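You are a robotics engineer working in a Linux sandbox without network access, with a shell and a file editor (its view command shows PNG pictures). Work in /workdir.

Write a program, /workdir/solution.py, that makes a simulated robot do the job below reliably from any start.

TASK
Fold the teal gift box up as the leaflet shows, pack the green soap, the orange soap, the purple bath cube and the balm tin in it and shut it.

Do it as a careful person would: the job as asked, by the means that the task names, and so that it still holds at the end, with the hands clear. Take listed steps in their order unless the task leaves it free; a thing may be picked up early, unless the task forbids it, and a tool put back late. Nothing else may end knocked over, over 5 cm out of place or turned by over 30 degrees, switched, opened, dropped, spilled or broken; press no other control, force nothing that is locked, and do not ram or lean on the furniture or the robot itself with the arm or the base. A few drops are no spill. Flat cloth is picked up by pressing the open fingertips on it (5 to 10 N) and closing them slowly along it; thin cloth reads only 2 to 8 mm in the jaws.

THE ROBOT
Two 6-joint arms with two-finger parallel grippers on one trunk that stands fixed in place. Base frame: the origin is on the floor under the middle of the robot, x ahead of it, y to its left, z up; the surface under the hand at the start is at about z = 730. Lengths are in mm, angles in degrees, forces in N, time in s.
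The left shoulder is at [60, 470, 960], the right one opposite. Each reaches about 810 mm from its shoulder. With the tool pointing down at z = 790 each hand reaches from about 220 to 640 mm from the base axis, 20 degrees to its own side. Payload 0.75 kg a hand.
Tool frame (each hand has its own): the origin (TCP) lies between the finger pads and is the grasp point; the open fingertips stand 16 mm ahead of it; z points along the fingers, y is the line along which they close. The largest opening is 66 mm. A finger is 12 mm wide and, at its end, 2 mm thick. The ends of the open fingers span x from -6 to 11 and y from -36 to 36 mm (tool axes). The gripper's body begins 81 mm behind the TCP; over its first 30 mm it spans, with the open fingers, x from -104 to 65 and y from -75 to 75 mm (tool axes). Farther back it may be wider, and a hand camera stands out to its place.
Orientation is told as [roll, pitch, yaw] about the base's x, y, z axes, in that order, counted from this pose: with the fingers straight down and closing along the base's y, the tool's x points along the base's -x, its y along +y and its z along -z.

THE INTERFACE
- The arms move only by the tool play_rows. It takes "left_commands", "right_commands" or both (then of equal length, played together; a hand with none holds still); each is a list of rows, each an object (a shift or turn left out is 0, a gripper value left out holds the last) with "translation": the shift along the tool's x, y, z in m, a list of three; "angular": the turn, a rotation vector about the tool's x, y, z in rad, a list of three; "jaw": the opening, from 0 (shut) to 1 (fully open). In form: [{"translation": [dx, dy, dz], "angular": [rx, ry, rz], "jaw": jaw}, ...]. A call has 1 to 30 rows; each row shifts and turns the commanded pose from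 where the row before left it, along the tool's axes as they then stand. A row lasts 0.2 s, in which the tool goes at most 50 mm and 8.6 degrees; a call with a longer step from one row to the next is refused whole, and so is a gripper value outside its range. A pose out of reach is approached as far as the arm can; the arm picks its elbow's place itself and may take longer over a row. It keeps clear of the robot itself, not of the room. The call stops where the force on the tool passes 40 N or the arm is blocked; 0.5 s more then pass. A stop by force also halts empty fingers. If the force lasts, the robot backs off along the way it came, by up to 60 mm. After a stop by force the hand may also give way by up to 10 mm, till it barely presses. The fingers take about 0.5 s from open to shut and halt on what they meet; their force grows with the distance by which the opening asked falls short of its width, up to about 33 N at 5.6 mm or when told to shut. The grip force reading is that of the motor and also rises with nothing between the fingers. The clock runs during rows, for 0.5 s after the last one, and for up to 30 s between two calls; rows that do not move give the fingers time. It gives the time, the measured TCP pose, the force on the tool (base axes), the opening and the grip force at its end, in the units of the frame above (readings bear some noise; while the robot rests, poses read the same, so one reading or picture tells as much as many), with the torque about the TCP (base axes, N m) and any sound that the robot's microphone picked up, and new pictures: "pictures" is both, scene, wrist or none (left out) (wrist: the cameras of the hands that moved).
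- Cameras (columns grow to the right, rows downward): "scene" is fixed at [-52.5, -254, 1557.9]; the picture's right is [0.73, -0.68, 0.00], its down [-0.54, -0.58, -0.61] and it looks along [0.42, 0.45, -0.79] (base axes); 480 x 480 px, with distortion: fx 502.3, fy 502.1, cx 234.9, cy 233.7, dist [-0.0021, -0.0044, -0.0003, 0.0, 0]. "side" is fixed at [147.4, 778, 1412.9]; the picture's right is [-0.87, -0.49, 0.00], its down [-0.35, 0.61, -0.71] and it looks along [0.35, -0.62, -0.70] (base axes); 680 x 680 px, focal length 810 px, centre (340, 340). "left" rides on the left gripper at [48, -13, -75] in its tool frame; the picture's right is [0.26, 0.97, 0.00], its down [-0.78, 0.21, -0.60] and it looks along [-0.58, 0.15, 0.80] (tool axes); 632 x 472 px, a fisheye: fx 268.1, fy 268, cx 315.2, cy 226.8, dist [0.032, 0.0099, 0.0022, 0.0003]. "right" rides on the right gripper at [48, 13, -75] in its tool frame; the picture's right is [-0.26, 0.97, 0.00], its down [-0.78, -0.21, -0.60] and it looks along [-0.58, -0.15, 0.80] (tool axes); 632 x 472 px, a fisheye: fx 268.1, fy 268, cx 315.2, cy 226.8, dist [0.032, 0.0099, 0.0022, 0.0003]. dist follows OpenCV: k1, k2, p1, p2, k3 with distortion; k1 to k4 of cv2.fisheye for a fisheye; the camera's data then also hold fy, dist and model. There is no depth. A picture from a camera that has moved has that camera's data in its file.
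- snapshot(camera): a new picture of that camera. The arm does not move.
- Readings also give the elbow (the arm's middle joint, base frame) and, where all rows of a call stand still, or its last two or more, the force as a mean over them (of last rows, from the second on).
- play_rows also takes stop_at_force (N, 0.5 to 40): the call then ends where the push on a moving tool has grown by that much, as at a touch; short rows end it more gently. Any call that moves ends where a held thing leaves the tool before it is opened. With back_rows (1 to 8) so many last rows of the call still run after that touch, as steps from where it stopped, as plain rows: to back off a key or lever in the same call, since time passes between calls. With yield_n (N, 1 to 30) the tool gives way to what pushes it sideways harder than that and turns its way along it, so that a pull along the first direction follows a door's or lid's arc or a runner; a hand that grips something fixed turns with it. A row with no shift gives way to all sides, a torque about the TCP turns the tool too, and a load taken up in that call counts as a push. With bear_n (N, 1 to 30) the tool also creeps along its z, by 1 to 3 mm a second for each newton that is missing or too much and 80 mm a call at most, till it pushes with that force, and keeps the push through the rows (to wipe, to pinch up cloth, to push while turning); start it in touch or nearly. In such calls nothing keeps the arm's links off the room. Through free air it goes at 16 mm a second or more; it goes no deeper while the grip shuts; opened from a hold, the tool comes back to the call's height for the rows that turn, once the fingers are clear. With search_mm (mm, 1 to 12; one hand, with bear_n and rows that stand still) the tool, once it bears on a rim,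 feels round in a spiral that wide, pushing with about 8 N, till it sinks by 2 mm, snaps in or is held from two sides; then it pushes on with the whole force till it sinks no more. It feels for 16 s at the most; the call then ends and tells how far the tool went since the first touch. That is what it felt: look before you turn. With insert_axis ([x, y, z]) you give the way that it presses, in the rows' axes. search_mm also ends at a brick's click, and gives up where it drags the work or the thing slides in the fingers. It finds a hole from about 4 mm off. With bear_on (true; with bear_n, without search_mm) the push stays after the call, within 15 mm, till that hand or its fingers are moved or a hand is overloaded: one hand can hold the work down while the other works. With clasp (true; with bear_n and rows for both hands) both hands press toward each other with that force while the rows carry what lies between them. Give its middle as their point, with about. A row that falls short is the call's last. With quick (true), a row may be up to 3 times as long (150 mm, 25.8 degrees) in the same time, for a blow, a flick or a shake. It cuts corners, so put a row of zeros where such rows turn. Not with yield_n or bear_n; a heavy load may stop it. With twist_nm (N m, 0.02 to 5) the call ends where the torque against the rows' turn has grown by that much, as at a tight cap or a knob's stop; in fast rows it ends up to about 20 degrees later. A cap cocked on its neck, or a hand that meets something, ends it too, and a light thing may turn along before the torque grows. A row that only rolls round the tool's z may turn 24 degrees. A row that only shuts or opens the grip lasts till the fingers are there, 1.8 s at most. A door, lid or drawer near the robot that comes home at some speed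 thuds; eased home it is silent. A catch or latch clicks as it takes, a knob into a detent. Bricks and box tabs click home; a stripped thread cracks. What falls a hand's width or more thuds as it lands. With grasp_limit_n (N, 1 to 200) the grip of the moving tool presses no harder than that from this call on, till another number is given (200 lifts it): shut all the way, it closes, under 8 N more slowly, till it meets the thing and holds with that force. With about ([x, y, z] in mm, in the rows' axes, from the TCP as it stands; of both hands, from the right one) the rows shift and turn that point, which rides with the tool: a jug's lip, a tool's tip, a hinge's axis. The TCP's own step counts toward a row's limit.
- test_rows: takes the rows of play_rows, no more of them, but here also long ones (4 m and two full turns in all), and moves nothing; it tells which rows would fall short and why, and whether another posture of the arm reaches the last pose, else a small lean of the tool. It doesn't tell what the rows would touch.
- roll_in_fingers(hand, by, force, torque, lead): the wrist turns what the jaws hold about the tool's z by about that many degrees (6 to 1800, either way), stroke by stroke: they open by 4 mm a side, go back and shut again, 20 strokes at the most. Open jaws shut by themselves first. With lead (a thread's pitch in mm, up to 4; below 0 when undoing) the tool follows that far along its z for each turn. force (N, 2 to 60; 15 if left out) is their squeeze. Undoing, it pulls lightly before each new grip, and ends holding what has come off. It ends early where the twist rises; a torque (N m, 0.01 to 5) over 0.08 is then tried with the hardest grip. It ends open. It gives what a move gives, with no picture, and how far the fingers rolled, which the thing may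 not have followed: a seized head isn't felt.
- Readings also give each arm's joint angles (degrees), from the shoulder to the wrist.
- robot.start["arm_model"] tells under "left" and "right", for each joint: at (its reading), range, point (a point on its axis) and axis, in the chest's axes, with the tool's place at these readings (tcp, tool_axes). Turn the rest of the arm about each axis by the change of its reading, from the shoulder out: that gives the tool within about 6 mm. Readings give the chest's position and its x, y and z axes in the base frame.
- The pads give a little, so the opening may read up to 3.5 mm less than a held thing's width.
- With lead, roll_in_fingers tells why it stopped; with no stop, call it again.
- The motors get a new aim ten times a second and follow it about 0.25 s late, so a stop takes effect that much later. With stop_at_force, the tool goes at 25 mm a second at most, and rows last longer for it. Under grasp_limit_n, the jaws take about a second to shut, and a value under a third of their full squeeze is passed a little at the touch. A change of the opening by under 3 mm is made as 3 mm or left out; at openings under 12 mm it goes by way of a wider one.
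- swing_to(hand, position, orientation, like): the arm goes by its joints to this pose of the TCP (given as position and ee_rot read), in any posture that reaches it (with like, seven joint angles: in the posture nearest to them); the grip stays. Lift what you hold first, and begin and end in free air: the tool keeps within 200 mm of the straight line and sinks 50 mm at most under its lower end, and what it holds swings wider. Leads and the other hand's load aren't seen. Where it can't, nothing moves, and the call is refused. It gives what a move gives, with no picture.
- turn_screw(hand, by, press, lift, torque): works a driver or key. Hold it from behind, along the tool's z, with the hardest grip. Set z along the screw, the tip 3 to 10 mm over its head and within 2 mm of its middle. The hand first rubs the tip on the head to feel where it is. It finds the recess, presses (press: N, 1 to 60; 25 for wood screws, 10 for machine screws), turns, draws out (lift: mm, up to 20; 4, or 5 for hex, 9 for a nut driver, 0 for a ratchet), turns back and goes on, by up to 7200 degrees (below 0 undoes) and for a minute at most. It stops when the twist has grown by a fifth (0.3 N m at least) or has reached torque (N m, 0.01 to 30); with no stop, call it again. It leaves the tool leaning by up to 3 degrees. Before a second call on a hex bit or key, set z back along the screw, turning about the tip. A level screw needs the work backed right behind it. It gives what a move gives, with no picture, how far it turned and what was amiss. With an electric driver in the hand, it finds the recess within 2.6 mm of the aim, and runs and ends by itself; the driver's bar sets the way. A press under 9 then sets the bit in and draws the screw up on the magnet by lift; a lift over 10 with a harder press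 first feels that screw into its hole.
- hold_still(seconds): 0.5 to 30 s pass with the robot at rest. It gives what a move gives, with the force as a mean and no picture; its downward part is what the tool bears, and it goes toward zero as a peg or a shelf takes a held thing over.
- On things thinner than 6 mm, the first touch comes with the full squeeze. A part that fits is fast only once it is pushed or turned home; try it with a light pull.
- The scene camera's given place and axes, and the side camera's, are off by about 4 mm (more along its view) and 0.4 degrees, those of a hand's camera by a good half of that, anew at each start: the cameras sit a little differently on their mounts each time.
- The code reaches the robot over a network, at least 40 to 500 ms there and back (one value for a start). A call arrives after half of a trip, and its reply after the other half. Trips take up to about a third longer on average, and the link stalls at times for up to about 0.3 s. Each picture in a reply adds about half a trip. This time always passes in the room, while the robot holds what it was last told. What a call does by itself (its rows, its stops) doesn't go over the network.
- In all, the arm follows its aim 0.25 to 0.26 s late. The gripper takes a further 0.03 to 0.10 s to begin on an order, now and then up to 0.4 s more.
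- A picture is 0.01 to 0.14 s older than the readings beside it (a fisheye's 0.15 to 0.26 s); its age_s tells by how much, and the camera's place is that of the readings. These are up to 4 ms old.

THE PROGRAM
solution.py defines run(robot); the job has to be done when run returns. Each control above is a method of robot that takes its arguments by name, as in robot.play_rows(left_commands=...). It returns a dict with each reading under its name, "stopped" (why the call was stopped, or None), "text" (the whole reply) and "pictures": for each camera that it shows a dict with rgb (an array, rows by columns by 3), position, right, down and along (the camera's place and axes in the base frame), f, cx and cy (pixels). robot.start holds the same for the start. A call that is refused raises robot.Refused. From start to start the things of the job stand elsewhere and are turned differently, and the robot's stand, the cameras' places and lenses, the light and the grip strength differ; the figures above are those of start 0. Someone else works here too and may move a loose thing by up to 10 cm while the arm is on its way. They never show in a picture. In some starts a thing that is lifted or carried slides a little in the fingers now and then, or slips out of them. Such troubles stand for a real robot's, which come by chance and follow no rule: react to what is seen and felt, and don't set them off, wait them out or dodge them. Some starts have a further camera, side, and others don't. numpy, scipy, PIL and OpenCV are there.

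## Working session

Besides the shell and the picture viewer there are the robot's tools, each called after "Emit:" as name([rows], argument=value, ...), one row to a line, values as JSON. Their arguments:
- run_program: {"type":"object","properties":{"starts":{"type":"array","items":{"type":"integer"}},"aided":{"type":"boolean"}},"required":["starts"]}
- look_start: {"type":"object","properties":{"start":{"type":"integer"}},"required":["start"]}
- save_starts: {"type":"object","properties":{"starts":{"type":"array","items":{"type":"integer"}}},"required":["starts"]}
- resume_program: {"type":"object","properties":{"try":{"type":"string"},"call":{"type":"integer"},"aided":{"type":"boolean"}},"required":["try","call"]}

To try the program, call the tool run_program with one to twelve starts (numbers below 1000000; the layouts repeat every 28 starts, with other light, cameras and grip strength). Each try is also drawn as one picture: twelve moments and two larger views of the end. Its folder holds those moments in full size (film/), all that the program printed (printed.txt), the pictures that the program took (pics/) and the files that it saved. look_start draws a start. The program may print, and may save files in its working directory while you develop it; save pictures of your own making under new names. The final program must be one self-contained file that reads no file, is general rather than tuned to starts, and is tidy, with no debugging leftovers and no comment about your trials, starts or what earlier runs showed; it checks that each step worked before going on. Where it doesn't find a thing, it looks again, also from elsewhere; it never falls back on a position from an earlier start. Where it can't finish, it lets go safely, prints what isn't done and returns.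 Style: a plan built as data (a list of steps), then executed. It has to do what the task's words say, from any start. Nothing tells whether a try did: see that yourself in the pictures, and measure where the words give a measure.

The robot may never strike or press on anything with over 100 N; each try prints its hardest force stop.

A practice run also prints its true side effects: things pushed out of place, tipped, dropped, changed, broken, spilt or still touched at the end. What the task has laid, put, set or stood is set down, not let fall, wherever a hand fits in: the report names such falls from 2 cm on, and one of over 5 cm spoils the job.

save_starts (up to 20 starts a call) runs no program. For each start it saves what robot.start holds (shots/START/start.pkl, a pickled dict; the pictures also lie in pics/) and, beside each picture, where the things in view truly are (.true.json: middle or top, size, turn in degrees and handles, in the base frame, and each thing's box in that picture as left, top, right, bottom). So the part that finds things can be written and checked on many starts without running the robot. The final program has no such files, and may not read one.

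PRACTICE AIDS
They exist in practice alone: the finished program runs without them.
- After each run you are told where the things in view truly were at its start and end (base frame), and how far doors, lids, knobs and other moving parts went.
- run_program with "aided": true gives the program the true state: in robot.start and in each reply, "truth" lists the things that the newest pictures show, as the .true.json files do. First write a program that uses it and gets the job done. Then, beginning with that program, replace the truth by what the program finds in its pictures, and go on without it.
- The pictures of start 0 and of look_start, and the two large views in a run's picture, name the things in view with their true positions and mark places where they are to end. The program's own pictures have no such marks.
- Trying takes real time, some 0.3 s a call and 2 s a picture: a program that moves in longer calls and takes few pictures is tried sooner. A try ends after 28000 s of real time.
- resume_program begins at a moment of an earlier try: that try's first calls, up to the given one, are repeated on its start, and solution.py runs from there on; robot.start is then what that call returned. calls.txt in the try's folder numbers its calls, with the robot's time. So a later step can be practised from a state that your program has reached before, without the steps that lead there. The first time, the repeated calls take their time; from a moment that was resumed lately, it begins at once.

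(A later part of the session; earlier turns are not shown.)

```bash
cd /workdir; cat src/a_geometry.py src/b_blank.py src/c_picture.py
```

```text
import time

import cv2
import numpy as np
from scipy.spatial.transform import Rotation

X, Y, Z = np.eye(3)
TABLE = 730.0
HANDS = ("left", "right")


def vec(*values):
    return np.array(values, float)


def norm(v):
    return np.linalg.norm(v, axis=-1)


def shift(x=0.0, y=0.0, z=0.0):
    pose = np.eye(4)
    pose[:3, 3] = x, y, z
    return pose


def turn(axis, degrees=None, about=None):
    """Rotation about an axis through a point; with no angle, the axis is a rotation vector in degrees."""
    size = float(np.linalg.norm(axis))
    pose = np.eye(4)
    if size < 1e-12:
        return pose
    x, y, z = np.asarray(axis, float) / size
    angle = np.radians(size if degrees is None else degrees)
    cross = np.array([[0, -z, y], [z, 0, -x], [-y, x, 0]])
    pose[:3, :3] += np.sin(angle) * cross + (1 - np.cos(angle)) * cross @ cross
    if about is not None:
        pose[:3, 3] = about - pose[:3, :3] @ about
    return pose


def frame(axes, origin):
    """Pose from three nearly orthogonal axes and an origin."""
    u, _, v = np.linalg.svd(np.array(axes, float).T)
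    pose = shift(*origin)
    pose[:3, :3] = u @ v
    return pose


def inverse(pose):
    out = np.eye(4)
    out[:3, :3] = pose[:3, :3].T
    out[:3, 3] = -pose[:3, :3].T @ pose[:3, 3]
    return out


def apply(pose, points):
    return np.asarray(points, float) @ pose[:3, :3].T + pose[:3, 3]


def difference(a, b):
    """Shift (mm) and rotation vector (degrees) that take pose a to pose b."""
    return b[:3, 3] - a[:3, 3], Rotation.from_matrix(b[:3, :3] @ a[:3, :3].T).as_rotvec(degrees=True)


def displaced(pose, move, spin=(0, 0, 0)):
    return shift(*move) @ turn(spin, about=pose[:3, 3]) @ pose


def line(a, b, step=30.0, swing=6.0):
    """Evenly spaced poses after a, up to b."""
    move, spin = difference(a, b)
    count = int(np.ceil(max(norm(move) / step, norm(spin) / swing, 1e-6)))
    return [displaced(a, move * k / count, spin * k / count) for k in range(1, count + 1)]


def steps(first, last, size):
    """Evenly spaced values after first, up to last."""
    return np.linspace(first, last, int(np.ceil(max(abs(last - first) / size, 1e-6))) + 1)[1:]


def wrap(degrees):
    return (degrees + 180.0) % 360.0 - 180.0


DOWN = turn(Y, 180)
TIP = shift(3.5, 0, 16)
JOINTS = [0, 1, 3, 4, 5, 6]


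class Chain:
    """Kinematics of one arm, from joint angles in degrees to the frame between the fingertips."""

    def __init__(self, model, chest):
        self.at = vec(*model["at"])[JOINTS]
        self.points = np.array(model["point"])[JOINTS] + chest
        self.axes = np.array(model["axis"])[JOINTS]
        self.axes /= norm(self.axes)[:, None]
        self.limits = np.array(model["range"])[JOINTS]
        self.tip = frame(model["tool_axes"], model["tcp"] + chest) @ TIP
        self.shoulder = self.points[1]

    def forward(self, q):
        pose, points, axes = np.eye(4), [], []
        for point, axis, angle in zip(self.points, self.axes, q - self.at):
            points.append(apply(pose, point))
            axes.append(pose[:3, :3] @ axis)
            pose = pose @ turn(axis, angle, point)
        return pose @ self.tip, np.array(points), np.array(axes)

    def solve(self, goal, q=None):
        """Joint angles for a pose, near q or in the ordinary posture, and what is left of the distance."""
        fresh = q is None
        q = self.seed(goal) if fresh else q.copy()
        for _ in range(25):
            pose, points, axes = self.forward(q)
            move, spin = difference(pose, goal)
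            error = np.r_[move, 3.5 * spin]
            if norm(error) < 0.02:
                break
            slope = np.hstack([np.radians(np.cross(axes, pose[:3, 3] - points)), 3.5 * axes]).T
            change = np.linalg.solve(slope.T @ slope + 0.006 * np.eye(6), slope.T @ error)
            q += change * min(1.0, 25.0 / np.abs(change).max())
        if fresh:
            q[5] = wrap(q[5])
        return q, norm(error)

    def seed(self, goal):
        q = vec(self.at[0], 35, 85, 0, 60, 0)
        now = self.forward(q)[0][:3, 3] - self.shoulder
        wanted = apply(goal, (0, 0, -216)) - self.shoulder
        q[0] += self.axes[0, 2] * wrap(np.degrees(np.arctan2(wanted[1], wanted[0]) - np.arctan2(now[1], now[0])))
        pose, _, axes = self.forward(q)
        q[5] = np.degrees(np.arctan2(np.cross(pose[:3, 0], goal[:3, 0]) @ axes[5], pose[:3, 0] @ goal[:3, 0]))
        return q

    def margin(self, q):
        """Degrees left before the nearest joint limit or the wrist's straight posture."""
        return min((q - self.limits[:, 0]).min(), (self.limits[:, 1] - q).min(), q[4] - 10, q[2] - 16)
CARD = 1.5


def mirrored(outline):
    return [(-x, y) for x, y in outline][::-1]


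def symmetric(outline):
    return outline + mirrored(outline)


SIDE = [(91, -57.2), (145, -57.2), (145, 57.2), (91, 57.2)]
BACK_EAR = [(93.7, 57.2), (143.5, 57.2), (143.5, 96), (133.5, 116.3), (93.7, 116.3)]
FRONT_EAR = [(x, -y) for x, y in BACK_EAR][::-1]
WING = [(87.3, 119), (96, 120.5), (105, 126.3), (115, 137), (125, 152.3), (134.5, 170.5), (134.5, 202.5), (87.3, 220.5)]

# The blank laid flat, seen from its inside: x along the base, y toward the lid.
# Each panel has its parent, a point on its crease, the crease's axis and its outline.
PANELS = {
    "base": (None, (0, 0), (1, 0), symmetric([(91, -59.6), (91, 59.6)])),
    "right side": ("base", (91, 0), (0, -1), SIDE),
    "left side": ("base", (-91, 0), (0, 1), mirrored(SIDE)),
    "right front ear": ("right side", (118, -57.2), (-1, 0), FRONT_EAR),
    "left front ear": ("left side", (-118, -57.2), (-1, 0), mirrored(FRONT_EAR)),
    "right back ear": ("right side", (118, 57.2), (1, 0), BACK_EAR),
    "left back ear": ("left side", (-118, 57.2), (1, 0), mirrored(BACK_EAR)),
    "front wall": ("base", (0, -59.6), (-1, 0), symmetric([(91.5, -113.5), (91.5, -59.6)])),
    "wall top": ("front wall", (0, -113.5), (-1, 0), symmetric([(89, -118.4), (89, -113.5)])),
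    "inner wall": ("wall top", (0, -118.4), (-1, 0), symmetric([(86, -171.5), (88.7, -118.4)])),
    "back wall": ("base", (0, 59.6), (1, 0), symmetric([(91, 59.6), (91, 113.5)])),
    "lid": ("back wall", (0, 113.5), (1, 0), symmetric([(87.3, 113.5), (87.3, 225.2)])),
    "lid flap": ("lid", (0, 225.2), (1, 0), symmetric([(83, 225.2), (72, 272)])),
    "right lid wing": ("lid", (87.3, 186.5), (0, -1), WING),
    "left lid wing": ("lid", (-87.3, 186.5), (0, 1), mirrored(WING)),
}
NAMES = list(PANELS)
INDEX = {name: i for i, name in enumerate(NAMES)}
PARENT = [INDEX.get(PANELS[name][0]) for name in NAMES]
# A crease's frame has x along the crease, y toward the panel and z out of the parent's inside face.
CREASE = [frame([(*axis, 0), (-axis[1], axis[0], 0), Z], (*point, 0)) for _, point, axis, _ in PANELS.values()]


def carried_by():
    """For each panel, which creases move it."""
    table = np.eye(len(NAMES), dtype=bool)
    for i in range(1, len(NAMES)):
        table[i] |= table[PARENT[i]]
    return table[:, 1:]


def borders():
    """Per panel its bounding lines; and points along all outlines, with their outward normals and panels."""
    lines = np.zeros((len(NAMES), 8, 3))
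    lines[:, :, 2] = -1e3
    points, normals, owners = [], [], []
    for i, name in enumerate(NAMES):
        outline = np.array(PANELS[name][3], float)
        for j, (a, b) in enumerate(zip(outline, np.roll(outline, -1, 0))):
            normal = vec(b[1] - a[1], a[0] - b[0]) / norm(b - a)
            lines[i, j] = *normal, -normal @ a
            count = max(1, int(norm(b - a) / 5))
            for k in range(count):
                x, y = a + (b - a) * (k + 0.5) / count
                if y < -171 and 30 < abs(x) < 71:
                    if not 37 < abs(x) < 64:
                        continue
                    y -= 2.3
                points.append((x, y, 0))
                normals.append((*normal, 0))
                owners.append(i)
    return lines, np.array(points), np.array(normals), np.array(owners)


CARRIED = carried_by()
BOUNDS, EDGE_POINTS, EDGE_NORMALS, EDGE_OWNERS = borders()


def placed_panels(base, angles):
    """For each panel, the pose that takes flat coordinates to the room."""
    poses = [base]
    for i in range(1, len(NAMES)):
        poses.append(poses[PARENT[i]] @ turn(CREASE[i][:3, 0], angles[i - 1], CREASE[i][:3, 3]))
    return np.array(poses)


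def cast(poses, origin, rays, grow=0.0):
    """How far along each ray each panel is met; infinite where it is missed."""
    start = np.einsum("pji,pj->pi", poses[:, :3, :3], origin - poses[:, :3, 3])
    way = rays @ poses[:, :3, :3]
    depth = -start[:, None, 2] / np.where(np.abs(way[..., 2]) < 1e-9, 1e-9, way[..., 2])
    hit = start[:, None, :2] + depth[..., None] * way[..., :2]
    outside = (hit @ BOUNDS[:, :, :2].transpose(0, 2, 1) + BOUNDS[:, None, :, 2]).max(2)
    return np.where((outside < grow) & (depth > 0), depth, np.inf)
class Picture:
    """One picture with its lens; the camera's frame has x to the right, y down and z along the view."""

    def __init__(self, data):
        self.pose = frame([data["right"], data["down"], data["along"]], data["position"])
        self.focus = vec(data["f"], data.get("fy", data["f"]))
        self.centre = vec(data["cx"], data["cy"])
        self.fisheye = data.get("model") == "fisheye"
        dist = np.zeros(5) if data.get("dist") is None else data["dist"]
        self.radial = dist[:4] if self.fisheye else [dist[0], dist[1], dist[4], 0.0]
        self.rgb = np.asarray(data["rgb"], np.float32)
        red, cyan = self.rgb[..., 0], self.rgb[..., 1:].mean(2)
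        self.cyan = cyan - red
        self.teal = self.cyan / (red + cyan + 20)
        self.bright = self.rgb.max(2)

    def stretch(self, radius):
        square = np.minimum(radius * radius, 3.0)
        a, b, c, d = self.radial
        return 1 + square * (a + square * (b + square * (c + square * d)))

    def pixels(self, points):
        off = norm(points[..., :2]) + 1e-9
        radius = np.arctan2(off, points[..., 2]) if self.fisheye else off / np.maximum(points[..., 2], 1.0)
        return points[..., :2] * (radius * self.stretch(radius) / off)[..., None] * self.focus + self.centre

    def rays(self, pixels):
        flat = (pixels - self.centre) / self.focus
        seen = norm(flat) + 1e-9
        radius = seen
        for _ in range(5):
            radius = seen / self.stretch(radius)
        angle = radius if self.fisheye else np.arctan(radius)
        return np.concatenate([flat * (np.sin(angle) / seen)[..., None], np.cos(angle)[..., None]], -1)

    def shows(self, points, border=4):
        pixels = self.pixels(points)
        size = vec(*self.bright.shape[::-1])
        return (pixels > border).all(-1) & (pixels < size - border).all(-1) & (points[..., 2] > 0.15 * norm(points))


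def sample(image, pixels):
    grid = pixels.reshape(-1, pixels.shape[-2], 2).astype(np.float32)
    found = cv2.remap(image, grid[..., 0], grid[..., 1], cv2.INTER_LINEAR, borderValue=0)
    return found.reshape(pixels.shape[:-1] + image.shape[2:])


def across(picture, points, along, outward):
    """Where edge points are seen, and the edges' outward normals in the picture."""
    pixels = picture.pixels(points)
    tangent = picture.pixels(points + 0.3 * along) - pixels
    normal = tangent[:, ::-1] * (1, -1) / (norm(tangent)[:, None] + 1e-9)
    side = ((picture.pixels(points + 0.3 * outward) - pixels) * normal).sum(1)
    return pixels, normal * np.where(side < 0, -1, 1)[:, None]


def step_place(profiles, index, half):
    """Offset, in samples, of the step in each profile from the given index."""
    part = profiles[np.arange(len(profiles))[:, None], index[:, None] + np.arange(-half, half + 1)]
    rise = part[:, :1] - part[:, -1:]
    share = (part - part[:, -1:]) / np.where(np.abs(rise) < 1, 1, rise)
    return np.clip(share, 0, 1).sum(1) - 0.5 - half


def fit_mount(picture, mount, width):
    """Corrects a hand camera's place from the outline of the dark fingers; gives it with the number of matches."""
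    points, along, middles = [], [], []
    for sign in (1, -1):
        for a, b, count in (((4.8, 0, 0), (-4.8, 0, 0), 4), ((-4.8, 0, 0), (-28.1, 6.3, -66), 10),
                            ((4.8, 2.66, 0), (10.25, 13.1, -26), 8)):
            a, b = ((vec(*end) + Y * width / 2) * (1, sign, 1) for end in (a, b))
            for share in np.linspace(0.2, 0.8, count) if count == 4 else np.linspace(0.06, 0.95, count):
                points.append(a + share * (b - a))
                along.append((b - a) / norm(b - a))
                middles.append((-0.5, sign * (width / 2 + 3), -16))
    axes, given = mount[:3, :3], mount[:3, 3]
    points, along, middles, place = np.array(points), np.array(along), np.array(middles), given
    for span in (16, 12, 6, 3):
        pixels, normal = across(picture, (points - place) @ axes, along @ axes, (points - middles) @ axes)
        offsets = np.arange(-span - 2, span + 2.01, 0.5)
        bright = sample(picture.bright, pixels[:, None] + offsets[:, None] * normal[:, None])
        i = np.arange(4, len(offsets) - 4)
        score = np.where((bright[:, i - 4] < 70) & (bright[:, i + 4] > 90), bright[:, i + 1] - bright[:, i - 1], 0)
        score = score * np.exp(-0.5 * (offsets[i] / span) ** 2)
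        best, found = score.argmax(1) + 4, score.max(1) > 10
        target = pixels + normal * (offsets[best] + 0.5 * step_place(bright, best, 4))[:, None]
        for _ in range(4):
            miss, *moved = (((picture.pixels((points - place - 0.01 * way) @ axes) - target) * normal).sum(1)
                            for way in (0 * X, X, Y, Z))
            slope = (np.array(moved) - miss).T / 0.01
            weight = found / ((span / 6) ** 2 + miss ** 2)
            place = place - np.linalg.solve(slope.T @ (slope * weight[:, None]) + np.eye(3) / 6,
                                            slope.T @ (weight * miss) + (place - given) / 6)
    return frame(axes.T, place), int((found & (np.abs(miss) < 0.6)).sum())
```

```bash
cd /workdir; cat src/d_world.py src/e_motion.py
```

```text
BOX, ANGLES = slice(0, 3), slice(3, 17)
ARM = {"left": slice(17, 34), "right": slice(34, 51)}
ARM_SPREAD = vec(0.8, 0.8, 1, 3, 3, 3, 2, 2, 2, 0.2, 0.2, 0.8, 0.8, 0.8, 0.25, 0.25, 0.25)


def screws(axes, points):
    """Velocity fields of turns by one degree."""
    return np.radians(np.hstack([axes, np.cross(points, axes)]))


SLIDES = np.hstack([np.zeros((3, 3)), np.eye(3)])


class World:
    """A Kalman filter over the box's place, its creases and the errors of the arms' readings.

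    An arm's error consists of six joint offsets, a shift and a tilt of its foot, and a passing rest.
    """

    def __init__(self, chains):
        self.chains = chains
        self.x = np.zeros(51)
        self.cov = np.diag(np.r_[15, 15, 3, np.full(14, 0.2), ARM_SPREAD, ARM_SPREAD] ** 2)

    def box(self):
        return shift(self.x[0], self.x[1], TABLE + CARD / 2) @ turn(Z, self.x[2])

    def panels(self):
        return placed_panels(self.box(), self.x[ANGLES])

    def angle(self, panel):
        return self.x[2 + INDEX[panel]]

    def spread(self, panel):
        return np.sqrt(np.diag(self.cov))[2 + INDEX[panel]]

    def crease(self, panel):
        return self.panels()[PARENT[INDEX[panel]]] @ CREASE[INDEX[panel]]

    def expect(self, panel, angle, spread):
        i = 2 + INDEX[panel]
        self.cov[i, :] = self.cov[:, i] = 0
        self.x[i], self.cov[i, i] = angle, spread ** 2

    def loosen(self, mm, degrees):
        self.cov[BOX, BOX] += np.diag([mm, mm, degrees]) ** 2

    def arm_moved(self, hand, degrees):
        keep = np.exp(-degrees / 40)
        rest = slice(ARM[hand].start + 11, ARM[hand].stop)
        self.x[rest] *= keep
        self.cov[rest, :] *= keep
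        self.cov[:, rest] *= keep
        self.cov[rest, rest] += np.diag(ARM_SPREAD[11:] ** 2) * (1 - keep ** 2)

    def foot(self, hand):
        error = self.x[ARM[hand]]
        return shift(*error[6:9]) @ turn((*error[9:11], 0), about=self.chains[hand].shoulder)

    def tip(self, hand, q):
        """Where the fingertips truly are at these joint readings."""
        error = self.x[ARM[hand]]
        return displaced(self.foot(hand) @ self.chains[hand].forward(q + error[:6])[0], error[11:14], error[14:])

    def joints(self, hand, pose, q=None):
        error = self.x[ARM[hand]]
        plain = inverse(self.foot(hand)) @ displaced(pose, -error[11:14], -error[14:])
        q, miss = self.chains[hand].solve(plain, None if q is None else q + error[:6])
        return q - error[:6], miss

    def slopes(self, hand, q, points, owners, gradient):
        """How each edge point's offset in the picture changes with the state."""
        poses = self.panels()
        creases = np.array([poses[PARENT[i]] @ CREASE[i] for i in range(1, len(NAMES))])
        tip, joints, axes = self.chains[hand].forward(q)
        wrench = np.hstack([np.cross(points, gradient), gradient])
        slopes = np.zeros((len(points), len(self.x)))
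        slopes[:, BOX] = wrench @ np.vstack([SLIDES[:2], screws(Z, poses[0, :3, 3])]).T
        slopes[:, ANGLES] = wrench @ screws(creases[:, :3, 0], creases[:, :3, 3]).T * CARRIED[owners]
        slopes[:, ARM[hand]] = -wrench @ np.vstack([screws(axes, joints), SLIDES, screws(np.eye(3)[:2], joints[1]),
                                                    SLIDES, screws(np.eye(3), tip[:3, 3])]).T
        return slopes

    def edges(self, camera):
        """Outline points on the faces turned to the camera, with their directions and outward normals."""
        poses = self.panels()[EDGE_OWNERS]
        axes = poses[:, :3, :3]
        points = np.einsum("nij,nj->ni", axes, EDGE_POINTS) + poses[:, :3, 3]
        outward, face = np.einsum("nij,nj->ni", axes, EDGE_NORMALS), axes[:, :, 2]
        points += face * (CARD / 2 * np.sign(((camera[:3, 3] - points) * face).sum(1)))[:, None]
        return points, np.cross(face, outward), outward

    def match(self, picture, camera, span):
        """Outline points that stand against the background, and where the picture shows them."""
        points, along, outward = self.edges(camera)
        axes = camera[:3, :3]
        local = (points - camera[:3, 3]) @ axes
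        pixels, normal = across(picture, local, along @ axes, outward @ axes)
        k = np.flatnonzero(picture.shows(local))
        for off in (3.0, 6.0):
            rays = picture.rays(pixels[k] + off * normal[k]) @ axes.T
            k = k[np.isinf(cast(self.panels(), camera[:3, 3], rays)).all(0)]
        if not len(k):
            return k, pixels[k], normal[k]
        offsets = np.arange(-span - 3, span + 3.01, 0.5)
        track = pixels[k, None] + offsets[:, None] * normal[k, None]
        teal, cyan, bright = (sample(image, track) for image in (picture.teal, picture.cyan, picture.bright))
        i = np.arange(6, len(offsets) - 6)
        good = (teal[:, i - 6] + teal[:, i - 4] > 0.16) & (teal[:, i + 6] + teal[:, i + 4] < -0.04) & (bright[:, i + 6] > 60)
        score = np.where(good, (cyan[:, i - 1] - cyan[:, i + 1]) * np.exp(-0.5 * (offsets[i] / (span + 1)) ** 2), 0)
        best, found = score.argmax(1) + 6, score.max(1) > 2
        target = pixels[k] + normal[k] * (offsets[best] + 0.5 * step_place(cyan, best, 5))[:, None]
        return k[found], target[found], normal[k][found]

    def observe(self, hand, q, mount, picture, spans=(30, 20, 12, 6, 3, 3)):
        """Fits the state to a hand camera's picture; gives the number of outline points that agree."""
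        prior, knowledge = self.x.copy(), np.linalg.inv(self.cov)
        for span in spans:
            k, target, normal = self.match(picture, self.tip(hand, q) @ mount, span)
            if len(k) < 12:
                self.x = prior
                return 0
            for _ in range(2):
                camera = self.tip(hand, q) @ mount
                points = self.edges(camera)[0][k]
                miss, *moved = (((picture.pixels(apply(inverse(camera), points + 0.05 * way)) - target) * normal).sum(1)
                                for way in (0 * X, X, Y, Z))
                slopes = self.slopes(hand, q, points, EDGE_OWNERS[k], (np.array(moved) - miss).T / 0.05)
                weight = 0.2 / (max(0.7, span / 4) ** 2 + miss ** 2)
                total = knowledge + slopes.T @ (slopes * weight[:, None])
                self.x = self.x - np.linalg.solve(total, slopes.T @ (weight * miss) + knowledge @ (self.x - prior))
        self.cov = np.linalg.inv(total)
        return int((np.abs(miss) < 1.2).sum())
OPEN = 66.0
FRICTION = vec(0.22, 0.95, 0.42, 0.22, 0.32, 0.3)  # degrees by which each joint trails its command
STIFFNESS = vec(2.4, 4.6, 4.0, 0.7, 1.1, 0.3)  # N m per degree


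class Failed(Exception):
    """A step could not be done."""


class Arm:
    """One arm's readings and the command that it was last given."""

    def __init__(self, name, start):
        self.name = name
        self.chain = Chain(start["arm_model"][name], vec(*start["chest position"]))
        self.read(start)
        self.forget()
        self.band, self.bias, self.jaw = FRICTION.copy(), vec(0, -0.2, 0, 0, 0, 0), self.width
        self.mount = self.given_mount = inverse(self.reading) @ Picture(start["pictures"][name]).pose
        self.mount_matches = 30

    def read(self, reply):
        def value(key):
            return np.array(reply[f"{self.name}_{key}"], float)

        tool = shift(*value("position"))
        tool[:3, :3] = Rotation.from_euler("xyz", value("ee_rot"), degrees=True).as_matrix()
        self.reading = tool @ DOWN @ TIP
        self.q = self.chain.solve(self.reading, value("joint angles")[JOINTS])[0]
        self.width, self.grip, self.force = float(value("width")), float(value("grip_force")), value("contact_force")

    def forget(self):
        """After a stop the robot goes on from where the arm is."""
        self.command, self.aim, self.way, self.push = self.reading, self.q.copy(), np.zeros(6), np.zeros(3)

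    def row(self, q, jaw, push, finger):
        """The row that brings the joints to q, leading each by its friction and by its share of the push."""
        self.way = np.clip(self.way + (q - self.aim) / 0.08, -1, 1)
        self.aim = q
        self.push = self.push + (push - self.push) * min(1.0, 9.0 / (norm(push - self.push) + 1e-9))
        tip, points, axes = self.chain.forward(q)
        torque = np.cross(axes, apply(tip, Y * finger) - points) @ self.push / 1000
        wanted = self.chain.forward(q + self.way * self.band + self.bias + torque / STIFFNESS)[0] @ inverse(TIP)
        last = self.command @ inverse(TIP)
        move, spin = difference(last, wanted)
        share = min(1.0, 49.0 / (norm(move) + 1e-9), 8.5 / (norm(spin) + 1e-9))
        self.command = displaced(last, share * move, share * spin) @ TIP
        row = {"translation": list(share * move @ last[:3, :3] / 1000),
               "angular": list(np.radians(share * spin @ last[:3, :3]))}
        if jaw is not None and jaw != self.jaw:
            row["jaw"], self.jaw = float(np.clip(jaw / OPEN, 0, 1)), jaw
        return row

    def learn(self):
        error = np.where(np.abs(self.way) > 0.9, self.aim - self.q, 0)
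        self.bias += 0.2 * error
        self.band = np.clip(self.band + 0.1 * error * self.way, 0.5 * FRICTION, 1.6 * FRICTION)


class Rig:
    """The robot with what is known about the room."""

    def __init__(self, robot):
        self.robot = robot
        self.arms = {hand: Arm(hand, robot.start) for hand in HANDS}
        self.world = World({hand: arm.chain for hand, arm in self.arms.items()})
        self.reply = robot.start
        for hand in HANDS:
            self.check_mount(hand, Picture(robot.start["pictures"][hand]))

    def check_mount(self, hand, picture):
        arm = self.arms[hand]
        if arm.width > OPEN - 1 and arm.mount_matches < 44:
            mount, matches = fit_mount(picture, arm.given_mount, arm.width)
            if matches > arm.mount_matches:
                arm.mount, arm.mount_matches = mount, matches

    def tip(self, hand):
        return self.world.tip(hand, self.arms[hand].q)

    def goal(self, hand):
        return self.world.tip(hand, self.arms[hand].aim)

    def call(self, tool, **arguments):
        reply = getattr(self.robot, tool)(**arguments)
        if tool != "snapshot":
            self.reply = reply
            for hand, arm in self.arms.items():
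                before = arm.q
                arm.read(reply)
                self.world.arm_moved(hand, norm(arm.q - before))
        return reply

    def play(self, hand, postures, jaw=None, hold=0, push=(0, 0, 0), finger=0.0, **options):
        """Runs through joint postures; tells whether the run ended without a stop.

        The push is a force that the tips are to exert, at the place finger along their closing line.
        """
        arm = self.arms[hand]
        jaws = list(jaw) if np.ndim(jaw) else [jaw] * len(postures)
        rows = list(zip(postures, jaws))
        rows += rows[-1:] * hold
        for first in range(0, len(rows), 30):
            commands = [arm.row(q, opening, vec(*push), finger) for q, opening in rows[first:first + 30]]
            reply = self.call("play_rows", **{hand + "_commands": commands}, **options)
            if reply["stopped"] or any("out of reach" in key for key in reply):
                for halted in self.arms.values() if reply["stopped"] else [arm]:
                    halted.forget()
                return False
        return True

    def postures(self, hand, poses, q=None):
        """Joint postures along poses, or None where one is out of reach."""
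        found = []
        for pose in poses:
            q, miss = self.world.joints(hand, pose, q)
            if miss > 0.5 or self.arms[hand].chain.margin(q) < 1.2:
                return None
            found.append(q)
        return found

    def follow(self, hand, poses, **options):
        postures = self.postures(hand, poses, self.arms[hand].aim)
        if postures is None:
            raise Failed(f"a pose is out of the {hand} arm's reach")
        return self.play(hand, postures, **options)

    def move(self, hand, pose, step=30.0, swing=6.0, **options):
        return self.follow(hand, line(self.goal(hand), pose, step, swing), **options)

    def stay(self, hand, hold=2, **options):
        return self.play(hand, [self.arms[hand].aim], hold=hold, **options)

    def sweep(self, hand, start, end):
        """Joint postures straight from one to another, spaced to fit the rows' limits."""
        chain = self.arms[hand].chain
        count = int(np.abs(end - start).max() / 8) + 1
        while True:
            postures = [start + (end - start) * k / count for k in range(count + 1)]
            poses = [chain.forward(q)[0] for q in postures]
            if all(norm(move) < 42 and norm(spin) < 8 for move, spin in map(difference, poses, poses[1:])):
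                return postures[1:]
            count += 1 + count // 10

    def travel(self, hand, pose, height=TABLE + 90, jaw=None):
        """Goes up to a height, over to a place above the pose and down to it."""
        here = self.goal(hand)
        rise = self.postures(hand, line(here, shift(z=max(0, height - here[2, 3])) @ here), self.arms[hand].aim)
        fall = self.postures(hand, [pose] + line(pose, shift(z=max(0, height - pose[2, 3])) @ pose))
        if rise is None or fall is None:
            raise Failed(f"a pose is out of the {hand} arm's reach")
        postures = rise + self.sweep(hand, rise[-1], fall[-1]) + fall[::-1]
        done = self.play(hand, postures, jaw=[None] * len(rise) + [jaw] * (len(postures) - len(rise)), hold=1)
        self.arms[hand].learn()
        return done

    def picture(self, hand):
        """A picture from the hand once it has come to rest; the picture's place renews the readings."""
        arm = self.arms[hand]
        time.sleep(0.3)
        self.shot = self.call("snapshot", camera=hand)["pictures"][hand]
        picture = Picture(self.shot)
        arm.reading = picture.pose @ inverse(arm.given_mount)
        arm.q = arm.chain.solve(arm.reading, arm.q)[0]
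        self.check_mount(hand, picture)
        return picture

    def look(self, hand):
        arm = self.arms[hand]
        picture = self.picture(hand)
        return self.world.observe(hand, arm.q, arm.mount, picture)

    def settle(self, hand, target, within=1.0, tries=4, looks=1):
        """Brings the tips to target(), which is worked out anew after each look."""
        arm = self.arms[hand]
        for attempt in range(tries):
            self.move(hand, target(), step=10, hold=2)
            if attempt < looks:
                self.look(hand)
            move, spin = difference(self.tip(hand), target())
            if norm(move) < within and norm(spin) < 0.6 * within:
                return True
            arm.bias += 0.6 * (arm.aim - arm.q)
        return False
```

```bash
cd /workdir; cat dev/lib.py dev/skills0.py dev/skills1.py
```

```text
"""dev loader: the src modules in one namespace, plus logging, truth and resume"""
import glob, pickle, os, sys, time
for _f in sorted(glob.glob('/workdir/src/[a-y]_*.py')): exec(compile(open(_f).read(),_f,'exec'),globals())
np.set_printoptions(precision=1,suppress=True,linewidth=200)
SHORT={n:''.join(w[0] for w in n.split()) for n in NAMES}; SHORT.update({'lid':'lid','lid flap':'flap'})
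def rel(g,T,F=None):
    M=inverse(g.world.box() if F is None else F)@T
    return f"{M[:3,3]} {Rotation.from_matrix(M[:3,:3]@DOWN[:3,:3].T).as_euler('xyz',degrees=True)}"
class Dev(Rig):
    inject=True; loud=False; offset=None
    def truth_pose(s): c,yaw,_=s.true['box']; return vec(c[0],c[1],yaw)
    def __init__(s,robot,state=None):
        if state:
            s.__dict__.update(pickle.load(open(state,'rb'))); s.robot=robot; s.reply=robot.start; s.seen=[]; s.log=[]; print('resumed',s.calls); return
        s.calls=0; s.true={}; s.seen=[]; s.log=[]; s.fresh={}
        Rig.__init__(s,robot); s.take(robot.start)
    def take(s,l):
        s.fresh={}
        for t in l.get('truth') or []:
            if t['name']=='teal gift box': s.fresh['box']=(t['centre'],t['yaw'],t['tilt'])
            elif 'now' in t: s.fresh[t['name'][14:]]=t['now']
            elif 'centre' in t: s.fresh[t['name']]=(t['centre'],t['yaw'],t['tilt'])
        s.true.update(s.fresh)
    def angles(s): return ' '.join(f'{SHORT[n]}={s.true[n]:.0f}' if n in s.fresh else f'({SHORT[n]}={s.true[n]:.0f})' for n in NAMES if abs(s.true.get(n,0))>.6)+(" box %d %d %d y%d t%d"%(*s.true['box'][0],*s.true['box'][1:]))
    def call(s,tool,**k):
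        l=Rig.call(s,tool,**k); s.calls+=1
        if l.get('pictures'): s.take(l)
        if tool!='snapshot':
            for h,a in s.arms.items():
                if h+'_commands' in k or tool=='hold_still': s.log.append(dict(call=s.calls,hand=h,q=a.q.copy(),aim=a.aim.copy(),cmd=a.chain.solve(a.command,a.q)[0],way=a.way.copy(),F=a.force,M=vec(*l.get(h+'_torque',(0,0,0))),mean=l.get(h+'_mean force'),tag=getattr(s,'tag','')))
        odd={k:v for k,v in l.items() if 'reach' in k or 'short' in k or 'sound' in k or 'heard' in k}
        if l.get('stopped') or odd: print('!!',s.calls,l['stopped'],odd)
        return l
    def say(s,tag,hand='left',F=None,cam='side'):
        if cam: s.call('snapshot',camera=cam if cam in s.robot.start['pictures'] or cam!='side' else 'side')
        a=s.arms[hand]; R=(s.world.box() if F is None else F)[:3,:3]
        print(f"{s.calls} t{s.reply['time']:.0f} {tag}: {rel(s,s.tip(hand),F)} err{(s.tip(hand)-s.goal(hand))[:3,3]@R} F{(a.force@R).round(0)} w{a.width} g{a.grip} | {s.angles()}")
    def look(s,hand):
        arm=s.arms[hand]; pic=s.picture(hand); data=s.shot
        s.seen.append(dict(call=s.calls,hand=hand,q=arm.q.copy(),mount=arm.mount,data=data,x=s.world.x.copy(),cov=s.world.cov.copy(),true=dict(s.true),fresh=dict(s.fresh),width=arm.width))
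        if s.inject:
            for n in NAMES:
                if n in s.fresh: s.world.expect(n,s.fresh[n],.2)
            if 'box' in s.fresh and s.offset is not None:
                d=s.truth_pose()+s.offset-s.world.x[:3]; d[2]=wrap(d[2])
                if norm(d[:2])>5 or abs(d[2])>2: s.world.x[:3]+=d; s.world.loosen(3,1.5)
        n=s.world.observe(hand,arm.q,arm.mount,pic); s.seen[-1]['post']=s.world.x.copy()
        if n>60 and 'box' in s.fresh:
            d=s.world.x[:3]-s.truth_pose(); d[2]=wrap(d[2]); s.offset=d if s.offset is None else .5*(d+s.offset)
        if s.loud or n<25: print('  look',s.calls,hand,n,s.world.x[:3],s.true.get('box'))
        return n
    def save(s,tag):
        pickle.dump({k:v for k,v in s.__dict__.items() if k not in('robot','reply','seen','log','shot')},open(f'state_{tag}.pkl','wb')); print('## saved',tag,'call',s.calls)
    def dump(s): pickle.dump((s.world.chains,s.seen),open('seen.pkl','wb')); pickle.dump((s.world.chains,s.log),open('log.pkl','wb'))
    def place_from_truth(s):
        c,yaw,_=s.true['box']; s.world.x[:3]=c[0],c[1],yaw
def state(run,tag): return glob.glob(f'/workdir/runs/{run}*/state_{tag}.pkl')[0]
from lib import *
L='left'
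LENGTH={n:max(apply(inverse(CREASE[INDEX[n]]),(x,y,0))[1] for x,y in PANELS[n][3]) for n in NAMES}
LENGTH['inner wall']=53.1
def over(s,y,z,tilt=0,flip=0,pitch=0): return shift(s,y,z)@turn(X,tilt)@turn(Y,pitch)@turn(Z,180*flip)@DOWN
def inner_at(s,y,z,w,tilt=0,flip=0,pitch=0): return shift(s,y,z)@turn(X,tilt)@shift(0,w/2,0)@turn(Y,pitch)@turn(Z,180*flip)@DOWN
def pick_flip(g,h,F,poses):
    best=[]
    for flip in(0,1):
        qs=g.postures(h,[F@p for p in poses(flip)])
        if qs is not None: best.append((np.abs(qs[0]-g.arms[h].aim).sum()+np.abs(qs[0][5])*.5,flip))
    if not best: raise Failed('no flip')
    return min(best)[1]
def refresh(g,h,panels,F=None,tag="released"):
    panels=NAMES
    w=g.world; w.loosen(6,2); g.call('snapshot',camera='side')
    for p in panels:
        if p in g.fresh: w.expect(p,g.fresh[p],.2)
    g.look(h); g.say(tag,h,F,None)
def lever(g,panel,roll,s=0,length=None,press=22,squeeze=7,back=8,flip=None,h=L,trace=False,top=None):
    w=g.world; th=w.angle(panel)+(w.angle("wall top")*1.1 if panel=="inner wall" else 0); Ln=length or LENGTH[panel]; crease=lambda:w.crease(panel) if panel!="inner wall" else w.box()@CREASE[INDEX[panel]]
    ye=Ln*np.cos(np.radians(th)); ze=Ln*np.sin(np.radians(th)); flat=ze<2
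    tilt=-1.5 if flat else min(2.5,-1.5+(ze-2)*.6)
    touch=ye+back-.095*ze; op=min(OPEN,touch+(4.5 if flat else 7))
    if flip is None: flip=pick_flip(g,h,crease(),lambda f:[inner_at(s,-back,0,op,a,f) for a in(0,roll/2,roll)])
    sg=1 if flip else -1
    g.travel(h,crease()@inner_at(s,-back,(top or ze)+20,op,tilt,flip),jaw=op); g.look(h)
    ok=g.settle(h,lambda:crease()@inner_at(s,-back,6,op,tilt,flip),within=1.3)
    F=crease()
    if trace or not ok: g.say(f'{panel} above {ok} flip{flip}',h,F,None)
    P=inner_at(s,-back,.75,op,tilt,flip); pu=dict(push=(0,0,-14 if flat else -press),finger=0 if flat else sg*op/2)
    g.move(h,F@P,step=2,hold=1,**pu)
    g.stay(h,jaw=touch-4,hold=0,grasp_limit_n=18 if flat else 10,**pu)
    g.say('squeezed',h,F,'side' if trace else None)
    c=vec(0,-back+(op-g.arms[h].width)/2,.75)
    for a0,a1 in((0,roll/4),(roll/4,roll/2),(roll/2,roll)) if trace else ((0,roll),):
        ok=g.follow(h,[F@turn(X,a,c)@P for a in steps(a0,a1,4)],push=(0,0,-press),finger=sg*touch/2,jaw=touch-20,grasp_limit_n=squeeze); g.say(f'rolled {a1}',h,F)
        if not ok: break
    Q=inverse(F)@g.goal(h)
    g.follow(h,[F@turn(X,-8,c)@Q,F@turn(X,-16,c)@Q]*1,jaw=OPEN,grasp_limit_n=200); Q=inverse(F)@g.goal(h)
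    g.move(h,F@shift(0,-5,ze+40)@Q); refresh(g,h,[panel],F)
def polar(r,a): return r*vec(0,np.cos(np.radians(a)),np.sin(np.radians(a)))
def outer_at(s,p,w,tilt=0,flip=0): return shift(s,p[1],p[2])@turn(X,tilt)@shift(0,-w/2,0)@turn(Z,180*flip)@DOWN
def flatten(g,panel,to,s=0,flip=None,h=L,trace=False,hand_over=132):
    w=g.world; th=w.angle(panel); Ln=LENGTH[panel]
    ye=Ln*np.cos(np.radians(th)); ze=Ln*np.sin(np.radians(th)); z0=max(3,ze-22)
    yi=z0/np.tan(np.radians(th)); lo,hi=min(yi,ye)-7,max(yi,ye)+7; op=max(hi-lo,24); mid=(lo+hi)/2
    depth=ze-z0; tilt=hand_over-90+2
    if flip is None: flip=pick_flip(g,h,w.crease(panel),lambda f:[turn(X,a)@over(s,0,35,0,f) for a in(0,tilt/2,tilt)])
    sg=1 if flip else -1
    g.travel(h,w.crease(panel)@over(s,mid,ze+25,0,flip),jaw=op); g.look(h)
    ok=g.settle(h,lambda:w.crease(panel)@over(s,mid,z0,0,flip),within=2)
    F=w.crease(panel); path=[];jaws=[]
    for a in steps(th,85,6):
        e=polar(Ln,a); gap=depth/np.tan(np.radians(a))
        path.append(F@over(s,e[1]-gap/2,e[2]-depth,0,flip)); jaws.append(max(0,gap-3))
    g.follow(h,[F@over(s,(ye+yi)/2,z0,0,flip)],jaw=max(0,ye-yi-3),hold=1,grasp_limit_n=200)
    rho=Ln-depth-1; P=over(s,0,rho,0,flip)
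    g.follow(h,path+[F@P]*2,jaw=jaws+[0,0])
    if trace: g.say('pinched',h,F)
    g.follow(h,[F@turn(X,a)@P for a in steps(0,tilt,5)],push=(0,0,-4))
    if trace: g.say('bent',h,F)
    def at(a): return polar(rho,a)+polar(1,a-90)
    gap=Ln-rho+9
    g.follow(h,[F@outer_at(s,at(hand_over),x,tilt,flip) for x in(6,12,18)],jaw=[12,18,18],push=(0,0,-5),finger=-sg*9)
    if trace: g.say('opened',h,F)
    k=7; ws=np.linspace(18,gap,k)
    g.follow(h,[F@outer_at(s,at(a),x,t,flip) for a,x,t in zip(np.linspace(hand_over,150,k),ws,np.linspace(tilt,0,k+1)[1:])],jaw=list(ws),push=(0,0,-6),finger=-sg*gap/2)
    if trace: g.say('upright',h,F)
    g.follow(h,[F@outer_at(s,at(a),gap,0,flip) for a in steps(150,to,5)],push=(0,0,-7),finger=-sg*gap/2,hold=2); g.say('flat',h,F)
    g.follow(h,[F@outer_at(s,at(a),gap,0,flip) for a in steps(to,125,10)]+[F@outer_at(s,at(115)+Y*k*8,gap+k*8,0,flip) for k in(1,2,3)],jaw=[gap]*len(steps(to,125,10))+[gap+k*8 for k in(1,2,3)])
    g.move(h,shift(z=50)@g.goal(h),jaw=OPEN); refresh(g,h,[panel],F)
def drag(g,at,yaw,move,spin,press=12,h=L):
    w=g.world; P=shift(*at,0)@turn(Z,yaw)@DOWN
    g.travel(h,w.box()@shift(z=25)@P,jaw=OPEN); g.look(h); B=w.box(); T=B@shift(z=.75)@P
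    g.move(h,T,step=6,push=(0,0,-press),hold=1)
    B1=displaced(B,(*move,0),(0,0,spin)); g.follow(h,[b@shift(z=.75)@P for b in line(B,B1,12,3)],push=(0,0,-press),hold=1)
    M=g.tip(h)@inverse(T)@B; g.move(h,shift(z=50)@g.goal(h)); w.x[:3]=M[0,3],M[1,3],np.degrees(np.arctan2(M[1,0],M[0,0])); x=w.x[:3].copy()
    w.loosen(12,8); n=g.look(h); print('drag',at,'wanted',B1[:2,3],np.degrees(np.arctan2(B1[1,0],B1[0,0])).round(1),'hand',x,'seen',w.x[:3],n,g.angles())
def begin(g):
    g.place_from_truth(); w=g.world
    b=g.arms['right']; q=b.q.copy(); q[0]-=25; g.play('right',g.sweep('right',b.q,q))
    for p,yaw,t in(((0,40,170),90,0),((-30,0,120),0,15),((30,100,120),-90,-15)):
        g.travel(L,w.box()@shift(*p)@turn(Z,yaw)@turn(X,t)@DOWN); g.look(L)
from skills0 import *
R='right'
def tool(x,y,z,yaw=0,lx=0,ly=0): return shift(x,y,z)@turn((-ly,lx,0))@turn(Z,yaw)@DOWN
def recalibrate(g):
    g.world=w=World(g.world.chains); g.call('snapshot',camera='side'); g.place_from_truth()
    for n in NAMES[1:]: w.expect(n,g.true.get(n,0),.2)
    for p in(tool(0,0,170,90),tool(-30,0,130,0,0,-15),tool(10,40,130,-90,0,15)):
        g.travel(L,w.box()@p,height=TABLE+130); g.look(L)
def slide(g,to,at=(0,0),press=7,h=L):
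    w=g.world
    for k in range(3):
        move=vec(*to,0)-w.box()[:3,3]*(1,1,0)
        if norm(move)<8: return
        P=tool(*at,.75,90); g.travel(h,w.box()@shift(z=70)@P,jaw=0,height=TABLE+100); T=w.box()@P
        g.move(h,shift(z=8)@T); g.move(h,T,step=4,push=(0,0,-press),hold=1); T0=g.tip(h)
        g.move(h,shift(*move*(1+4/norm(move)))@T,step=12,push=(0,0,-press),hold=1); d=g.tip(h)[:2,3]-T0[:2,3]
        g.move(h,shift(z=12)@g.goal(h)); g.move(h,shift(z=130)@g.goal(h),jaw=OPEN); w.x[:2]+=d; w.loosen(6,3); g.look(h); print('slide',to,w.x[:3],g.angles())
def hold(g,h,P,press=15,above=30,height=TABLE+100):
    w=g.world; g.travel(h,w.box()@shift(z=above)@P,jaw=OPEN,height=height); g.look(h); g.stay(h,jaw=0,hold=0)
    g.move(h,w.box()@shift(z=8)@P,jaw=0,hold=1); g.move(h,w.box()@P,step=4,push=(0,0,-press),hold=2); g.say('hold',h,None,None)
def let_go(g,h,up=90):
    g.move(h,shift(z=4)@g.goal(h),step=2); g.move(h,shift(z=up)@g.goal(h))
def pause(g,t):
    while t>0: g.call('hold_still',seconds=min(30,t)); t-=30
def ear(g,panel,to=135,r=33,depth=20,trace=False,wait=0):
    w=g.world; sx=1 if panel.startswith('right') else -1; sy=1 if 'back' in panel else -1
    side=panel.split()[0]+' side'; th=w.angle(panel)
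    def at(a,d=depth):
        S=w.panels()[INDEX[side]]; C=CREASE[INDEX[panel]]
        P=frame([(0,sx*sy,0),np.cross((-sx,0,0),(0,sx*sy,0)),(-sx,0,0)],(sx*(143.5-d),sy*(57.2+r),0))
        T=S@turn(C[:3,0],a,C[:3,3])@P; up=w.crease(side); U=turn(up[:3,0],84-w.angle(side),up[:3,3])@T
        if a==th: U[:3,3]=T[:3,3]
        return U
    g.travel(L,at(th,-25),jaw=26,height=TABLE+85); g.look(L); g.move(L,at(th,-5)); g.settle(L,lambda:at(th),within=2,looks=0)
    g.stay(L,jaw=0,hold=0); g.say('pinched',L,None,'side' if trace else None)
    for a0,a1 in((th,40),(40,90),(90,to)) if trace else ((th,to),):
        g.follow(L,[at(a) for a in steps(a0,a1,7)],hold=1); g.say(f'{panel} {a1}',L)
    pause(g,wait); rest=.55*to-2+(8 if wait else 0)
    g.follow(L,[at(a) for a in steps(to,rest,8)]); g.stay(L,jaw=22,hold=0); g.move(L,at(rest,-30)); g.say('let go',L)
def bend_inner(g,alpha=42,psi=143,s=0):
    w=g.world; F=w.crease('front wall'); I=lambda:w.panels()[INDEX['inner wall']]
    E=apply(inverse(F)@I(),(0,-171.5,0)); th=sum(w.angle(p) for p in('front wall','wall top','inner wall'))
    ye,ze=E[1:]; z0=max(3,ze-22); yi=ye-(ze-z0)/np.tan(np.radians(th)); lo,hi=yi-7,ye+7; op=hi-lo; mid=(lo+hi)/2; depth=ze-z0
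    flip=pick_flip(g,L,F,lambda f:[over(s,50,40,a,f) for a in(0,25,50)])
    g.travel(L,F@over(s,mid,ze+25,0,flip),jaw=op); g.look(L)
    g.settle(L,lambda:w.crease('front wall')@over(s,mid,z0,0,flip),within=2); F=w.crease('front wall'); path=[];jaws=[]
    def point(p,r):
        a=np.interp(p,(th,90,psi),(w.angle('front wall'),alpha*.55,alpha)); return polar(53.9,a)+polar(4.9,(a+p)/2)+polar(r,p)
    for a in steps(th,85,6):
        e=point(a,53); gap=depth/np.tan(np.radians(a)); path.append(F@over(s,e[1]-gap/2,e[2]-depth,0,flip)); jaws.append(max(0,gap-3))
    g.follow(L,[F@over(s,(ye+yi)/2,z0,0,flip)],jaw=max(0,ye-yi-3),hold=1,grasp_limit_n=200)
    P=lambda p:F@over(s,*point(p,52-depth)[1:],p-90,flip)
    g.follow(L,path+[P(90)]*2,jaw=jaws+[0,0]); g.say('pinched',L,F)
    g.follow(L,[P(p) for p in steps(90,psi,5)],push=(0,0,-2)); g.say('bent',L,F)
    g.follow(L,[P(p) for p in steps(psi,90,8)]); g.stay(L,jaw=40,hold=1); g.move(L,shift(z=70)@g.goal(L),jaw=OPEN)
    refresh(g,L,['front wall','wall top','inner wall'],F)
def front(g,s,u,z,roll,lx=0,wd=0): return g.world.box()@tool(s,u-59.6,z,0,lx,-roll)@shift(0,wd/2,0)
def lift_front(g,s=-25,to=62,lx=2):
    w=g.world
    def at(a,psi,rho=33):
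        p=polar(53.9,a)+polar(4.9,a+3)+polar(rho,psi); return front(g,s,-p[1],p[2],90-psi,lx)
    g.travel(R,at(0,55,90),jaw=64,height=TABLE+100); g.look(R); g.move(R,at(0,55,55)); g.settle(R,lambda:at(0,55),within=2.5,looks=0)
    g.stay(R,jaw=0,hold=0); g.say('pinched',R)
    g.follow(R,[at(a,55+a*.12) for a in steps(0,to,7)],push=(0,0,3),hold=1); pause(g,4); g.say('lifted',R)
    g.follow(R,[at(a,55+a*.12) for a in steps(to,30,8)]); g.stay(R,jaw=30,hold=0); g.move(R,at(30,58.6,80),jaw=OPEN); g.look(R); g.say('let go',R)
def roll_front(g,s=-25,roll=36,lx=2):
    w=g.world; a0=w.angle('front wall'); Fy=w.box()[:3,1]
    at=lambda u,z,wd=0,r=roll,l=lx:front(g,s,u,z,r,l,wd)
    apex=lambda a:(-54*np.cos(np.radians(a)),54*np.sin(np.radians(a)))
    u0,z0=apex(a0); z0=max(z0-8,12)
    g.move(R,at(u0-50,95),jaw=0); g.settle(R,lambda:at(u0-42,z0),within=2.5,looks=0); g.say('before',R)
    path=[at(apex(a)[0]-3,max(z0,apex(a)[1]-10)) for a in steps(a0,88,8)]
    g.follow(R,line(g.goal(R),path[0],8)+path[1:4],push=1.5*Fy); g.say('half',R)
    g.follow(R,path[4:],push=3*Fy); g.say('up',R)
    ws=[0,0,8,16,24,32]
    g.follow(R,[at(u,43,x) for u,x in zip((-10,-17,-17,-17,-17,-17),ws)],jaw=ws,push=2*Fy); g.say('opened',R)
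    g.follow(R,[at(u,43,32) for u in(-13,-9,-5,-1)],push=4*Fy); g.say('over',R)
    g.follow(R,[at(-1,z,32) for z in(39,35,31)],push=3*Fy-2*Z); g.say('down1',R)
    g.follow(R,[at(-1,z,x) for z,x in((28,28),(24,24),(21,24))],jaw=[28,24,24],push=1*Fy-3*Z); g.say('down2',R)
    g.save('h')
def finish_front(g,s=-25,roll=36,lx=2,pull=75):
    w=g.world; B=w.box(); let_go(g,L,100); g.say('left gone',R)
    at=lambda u,z,wd=0,r=roll,l=lx:front(g,s,u,z,r,l,wd)
    g.follow(R,[at(-1-pull*k,21,24) for k in steps(0,1,.15)],push=-2*Z); g.say('pulled',R)
    w.x[:2]-=pull*B[:2,1]
    g.follow(R,[at(-1,21,24-6*k,roll*(1-k),lx-30*k) for k in steps(0,1,.14)],jaw=list(24-6*steps(0,1,.14)),push=-2*Z); g.say('upright',R)
    g.follow(R,[at(-1,21,x,0,lx-30) for x in(12,7,7)],jaw=[12,0,0],hold=1); g.say('closed',R)
```

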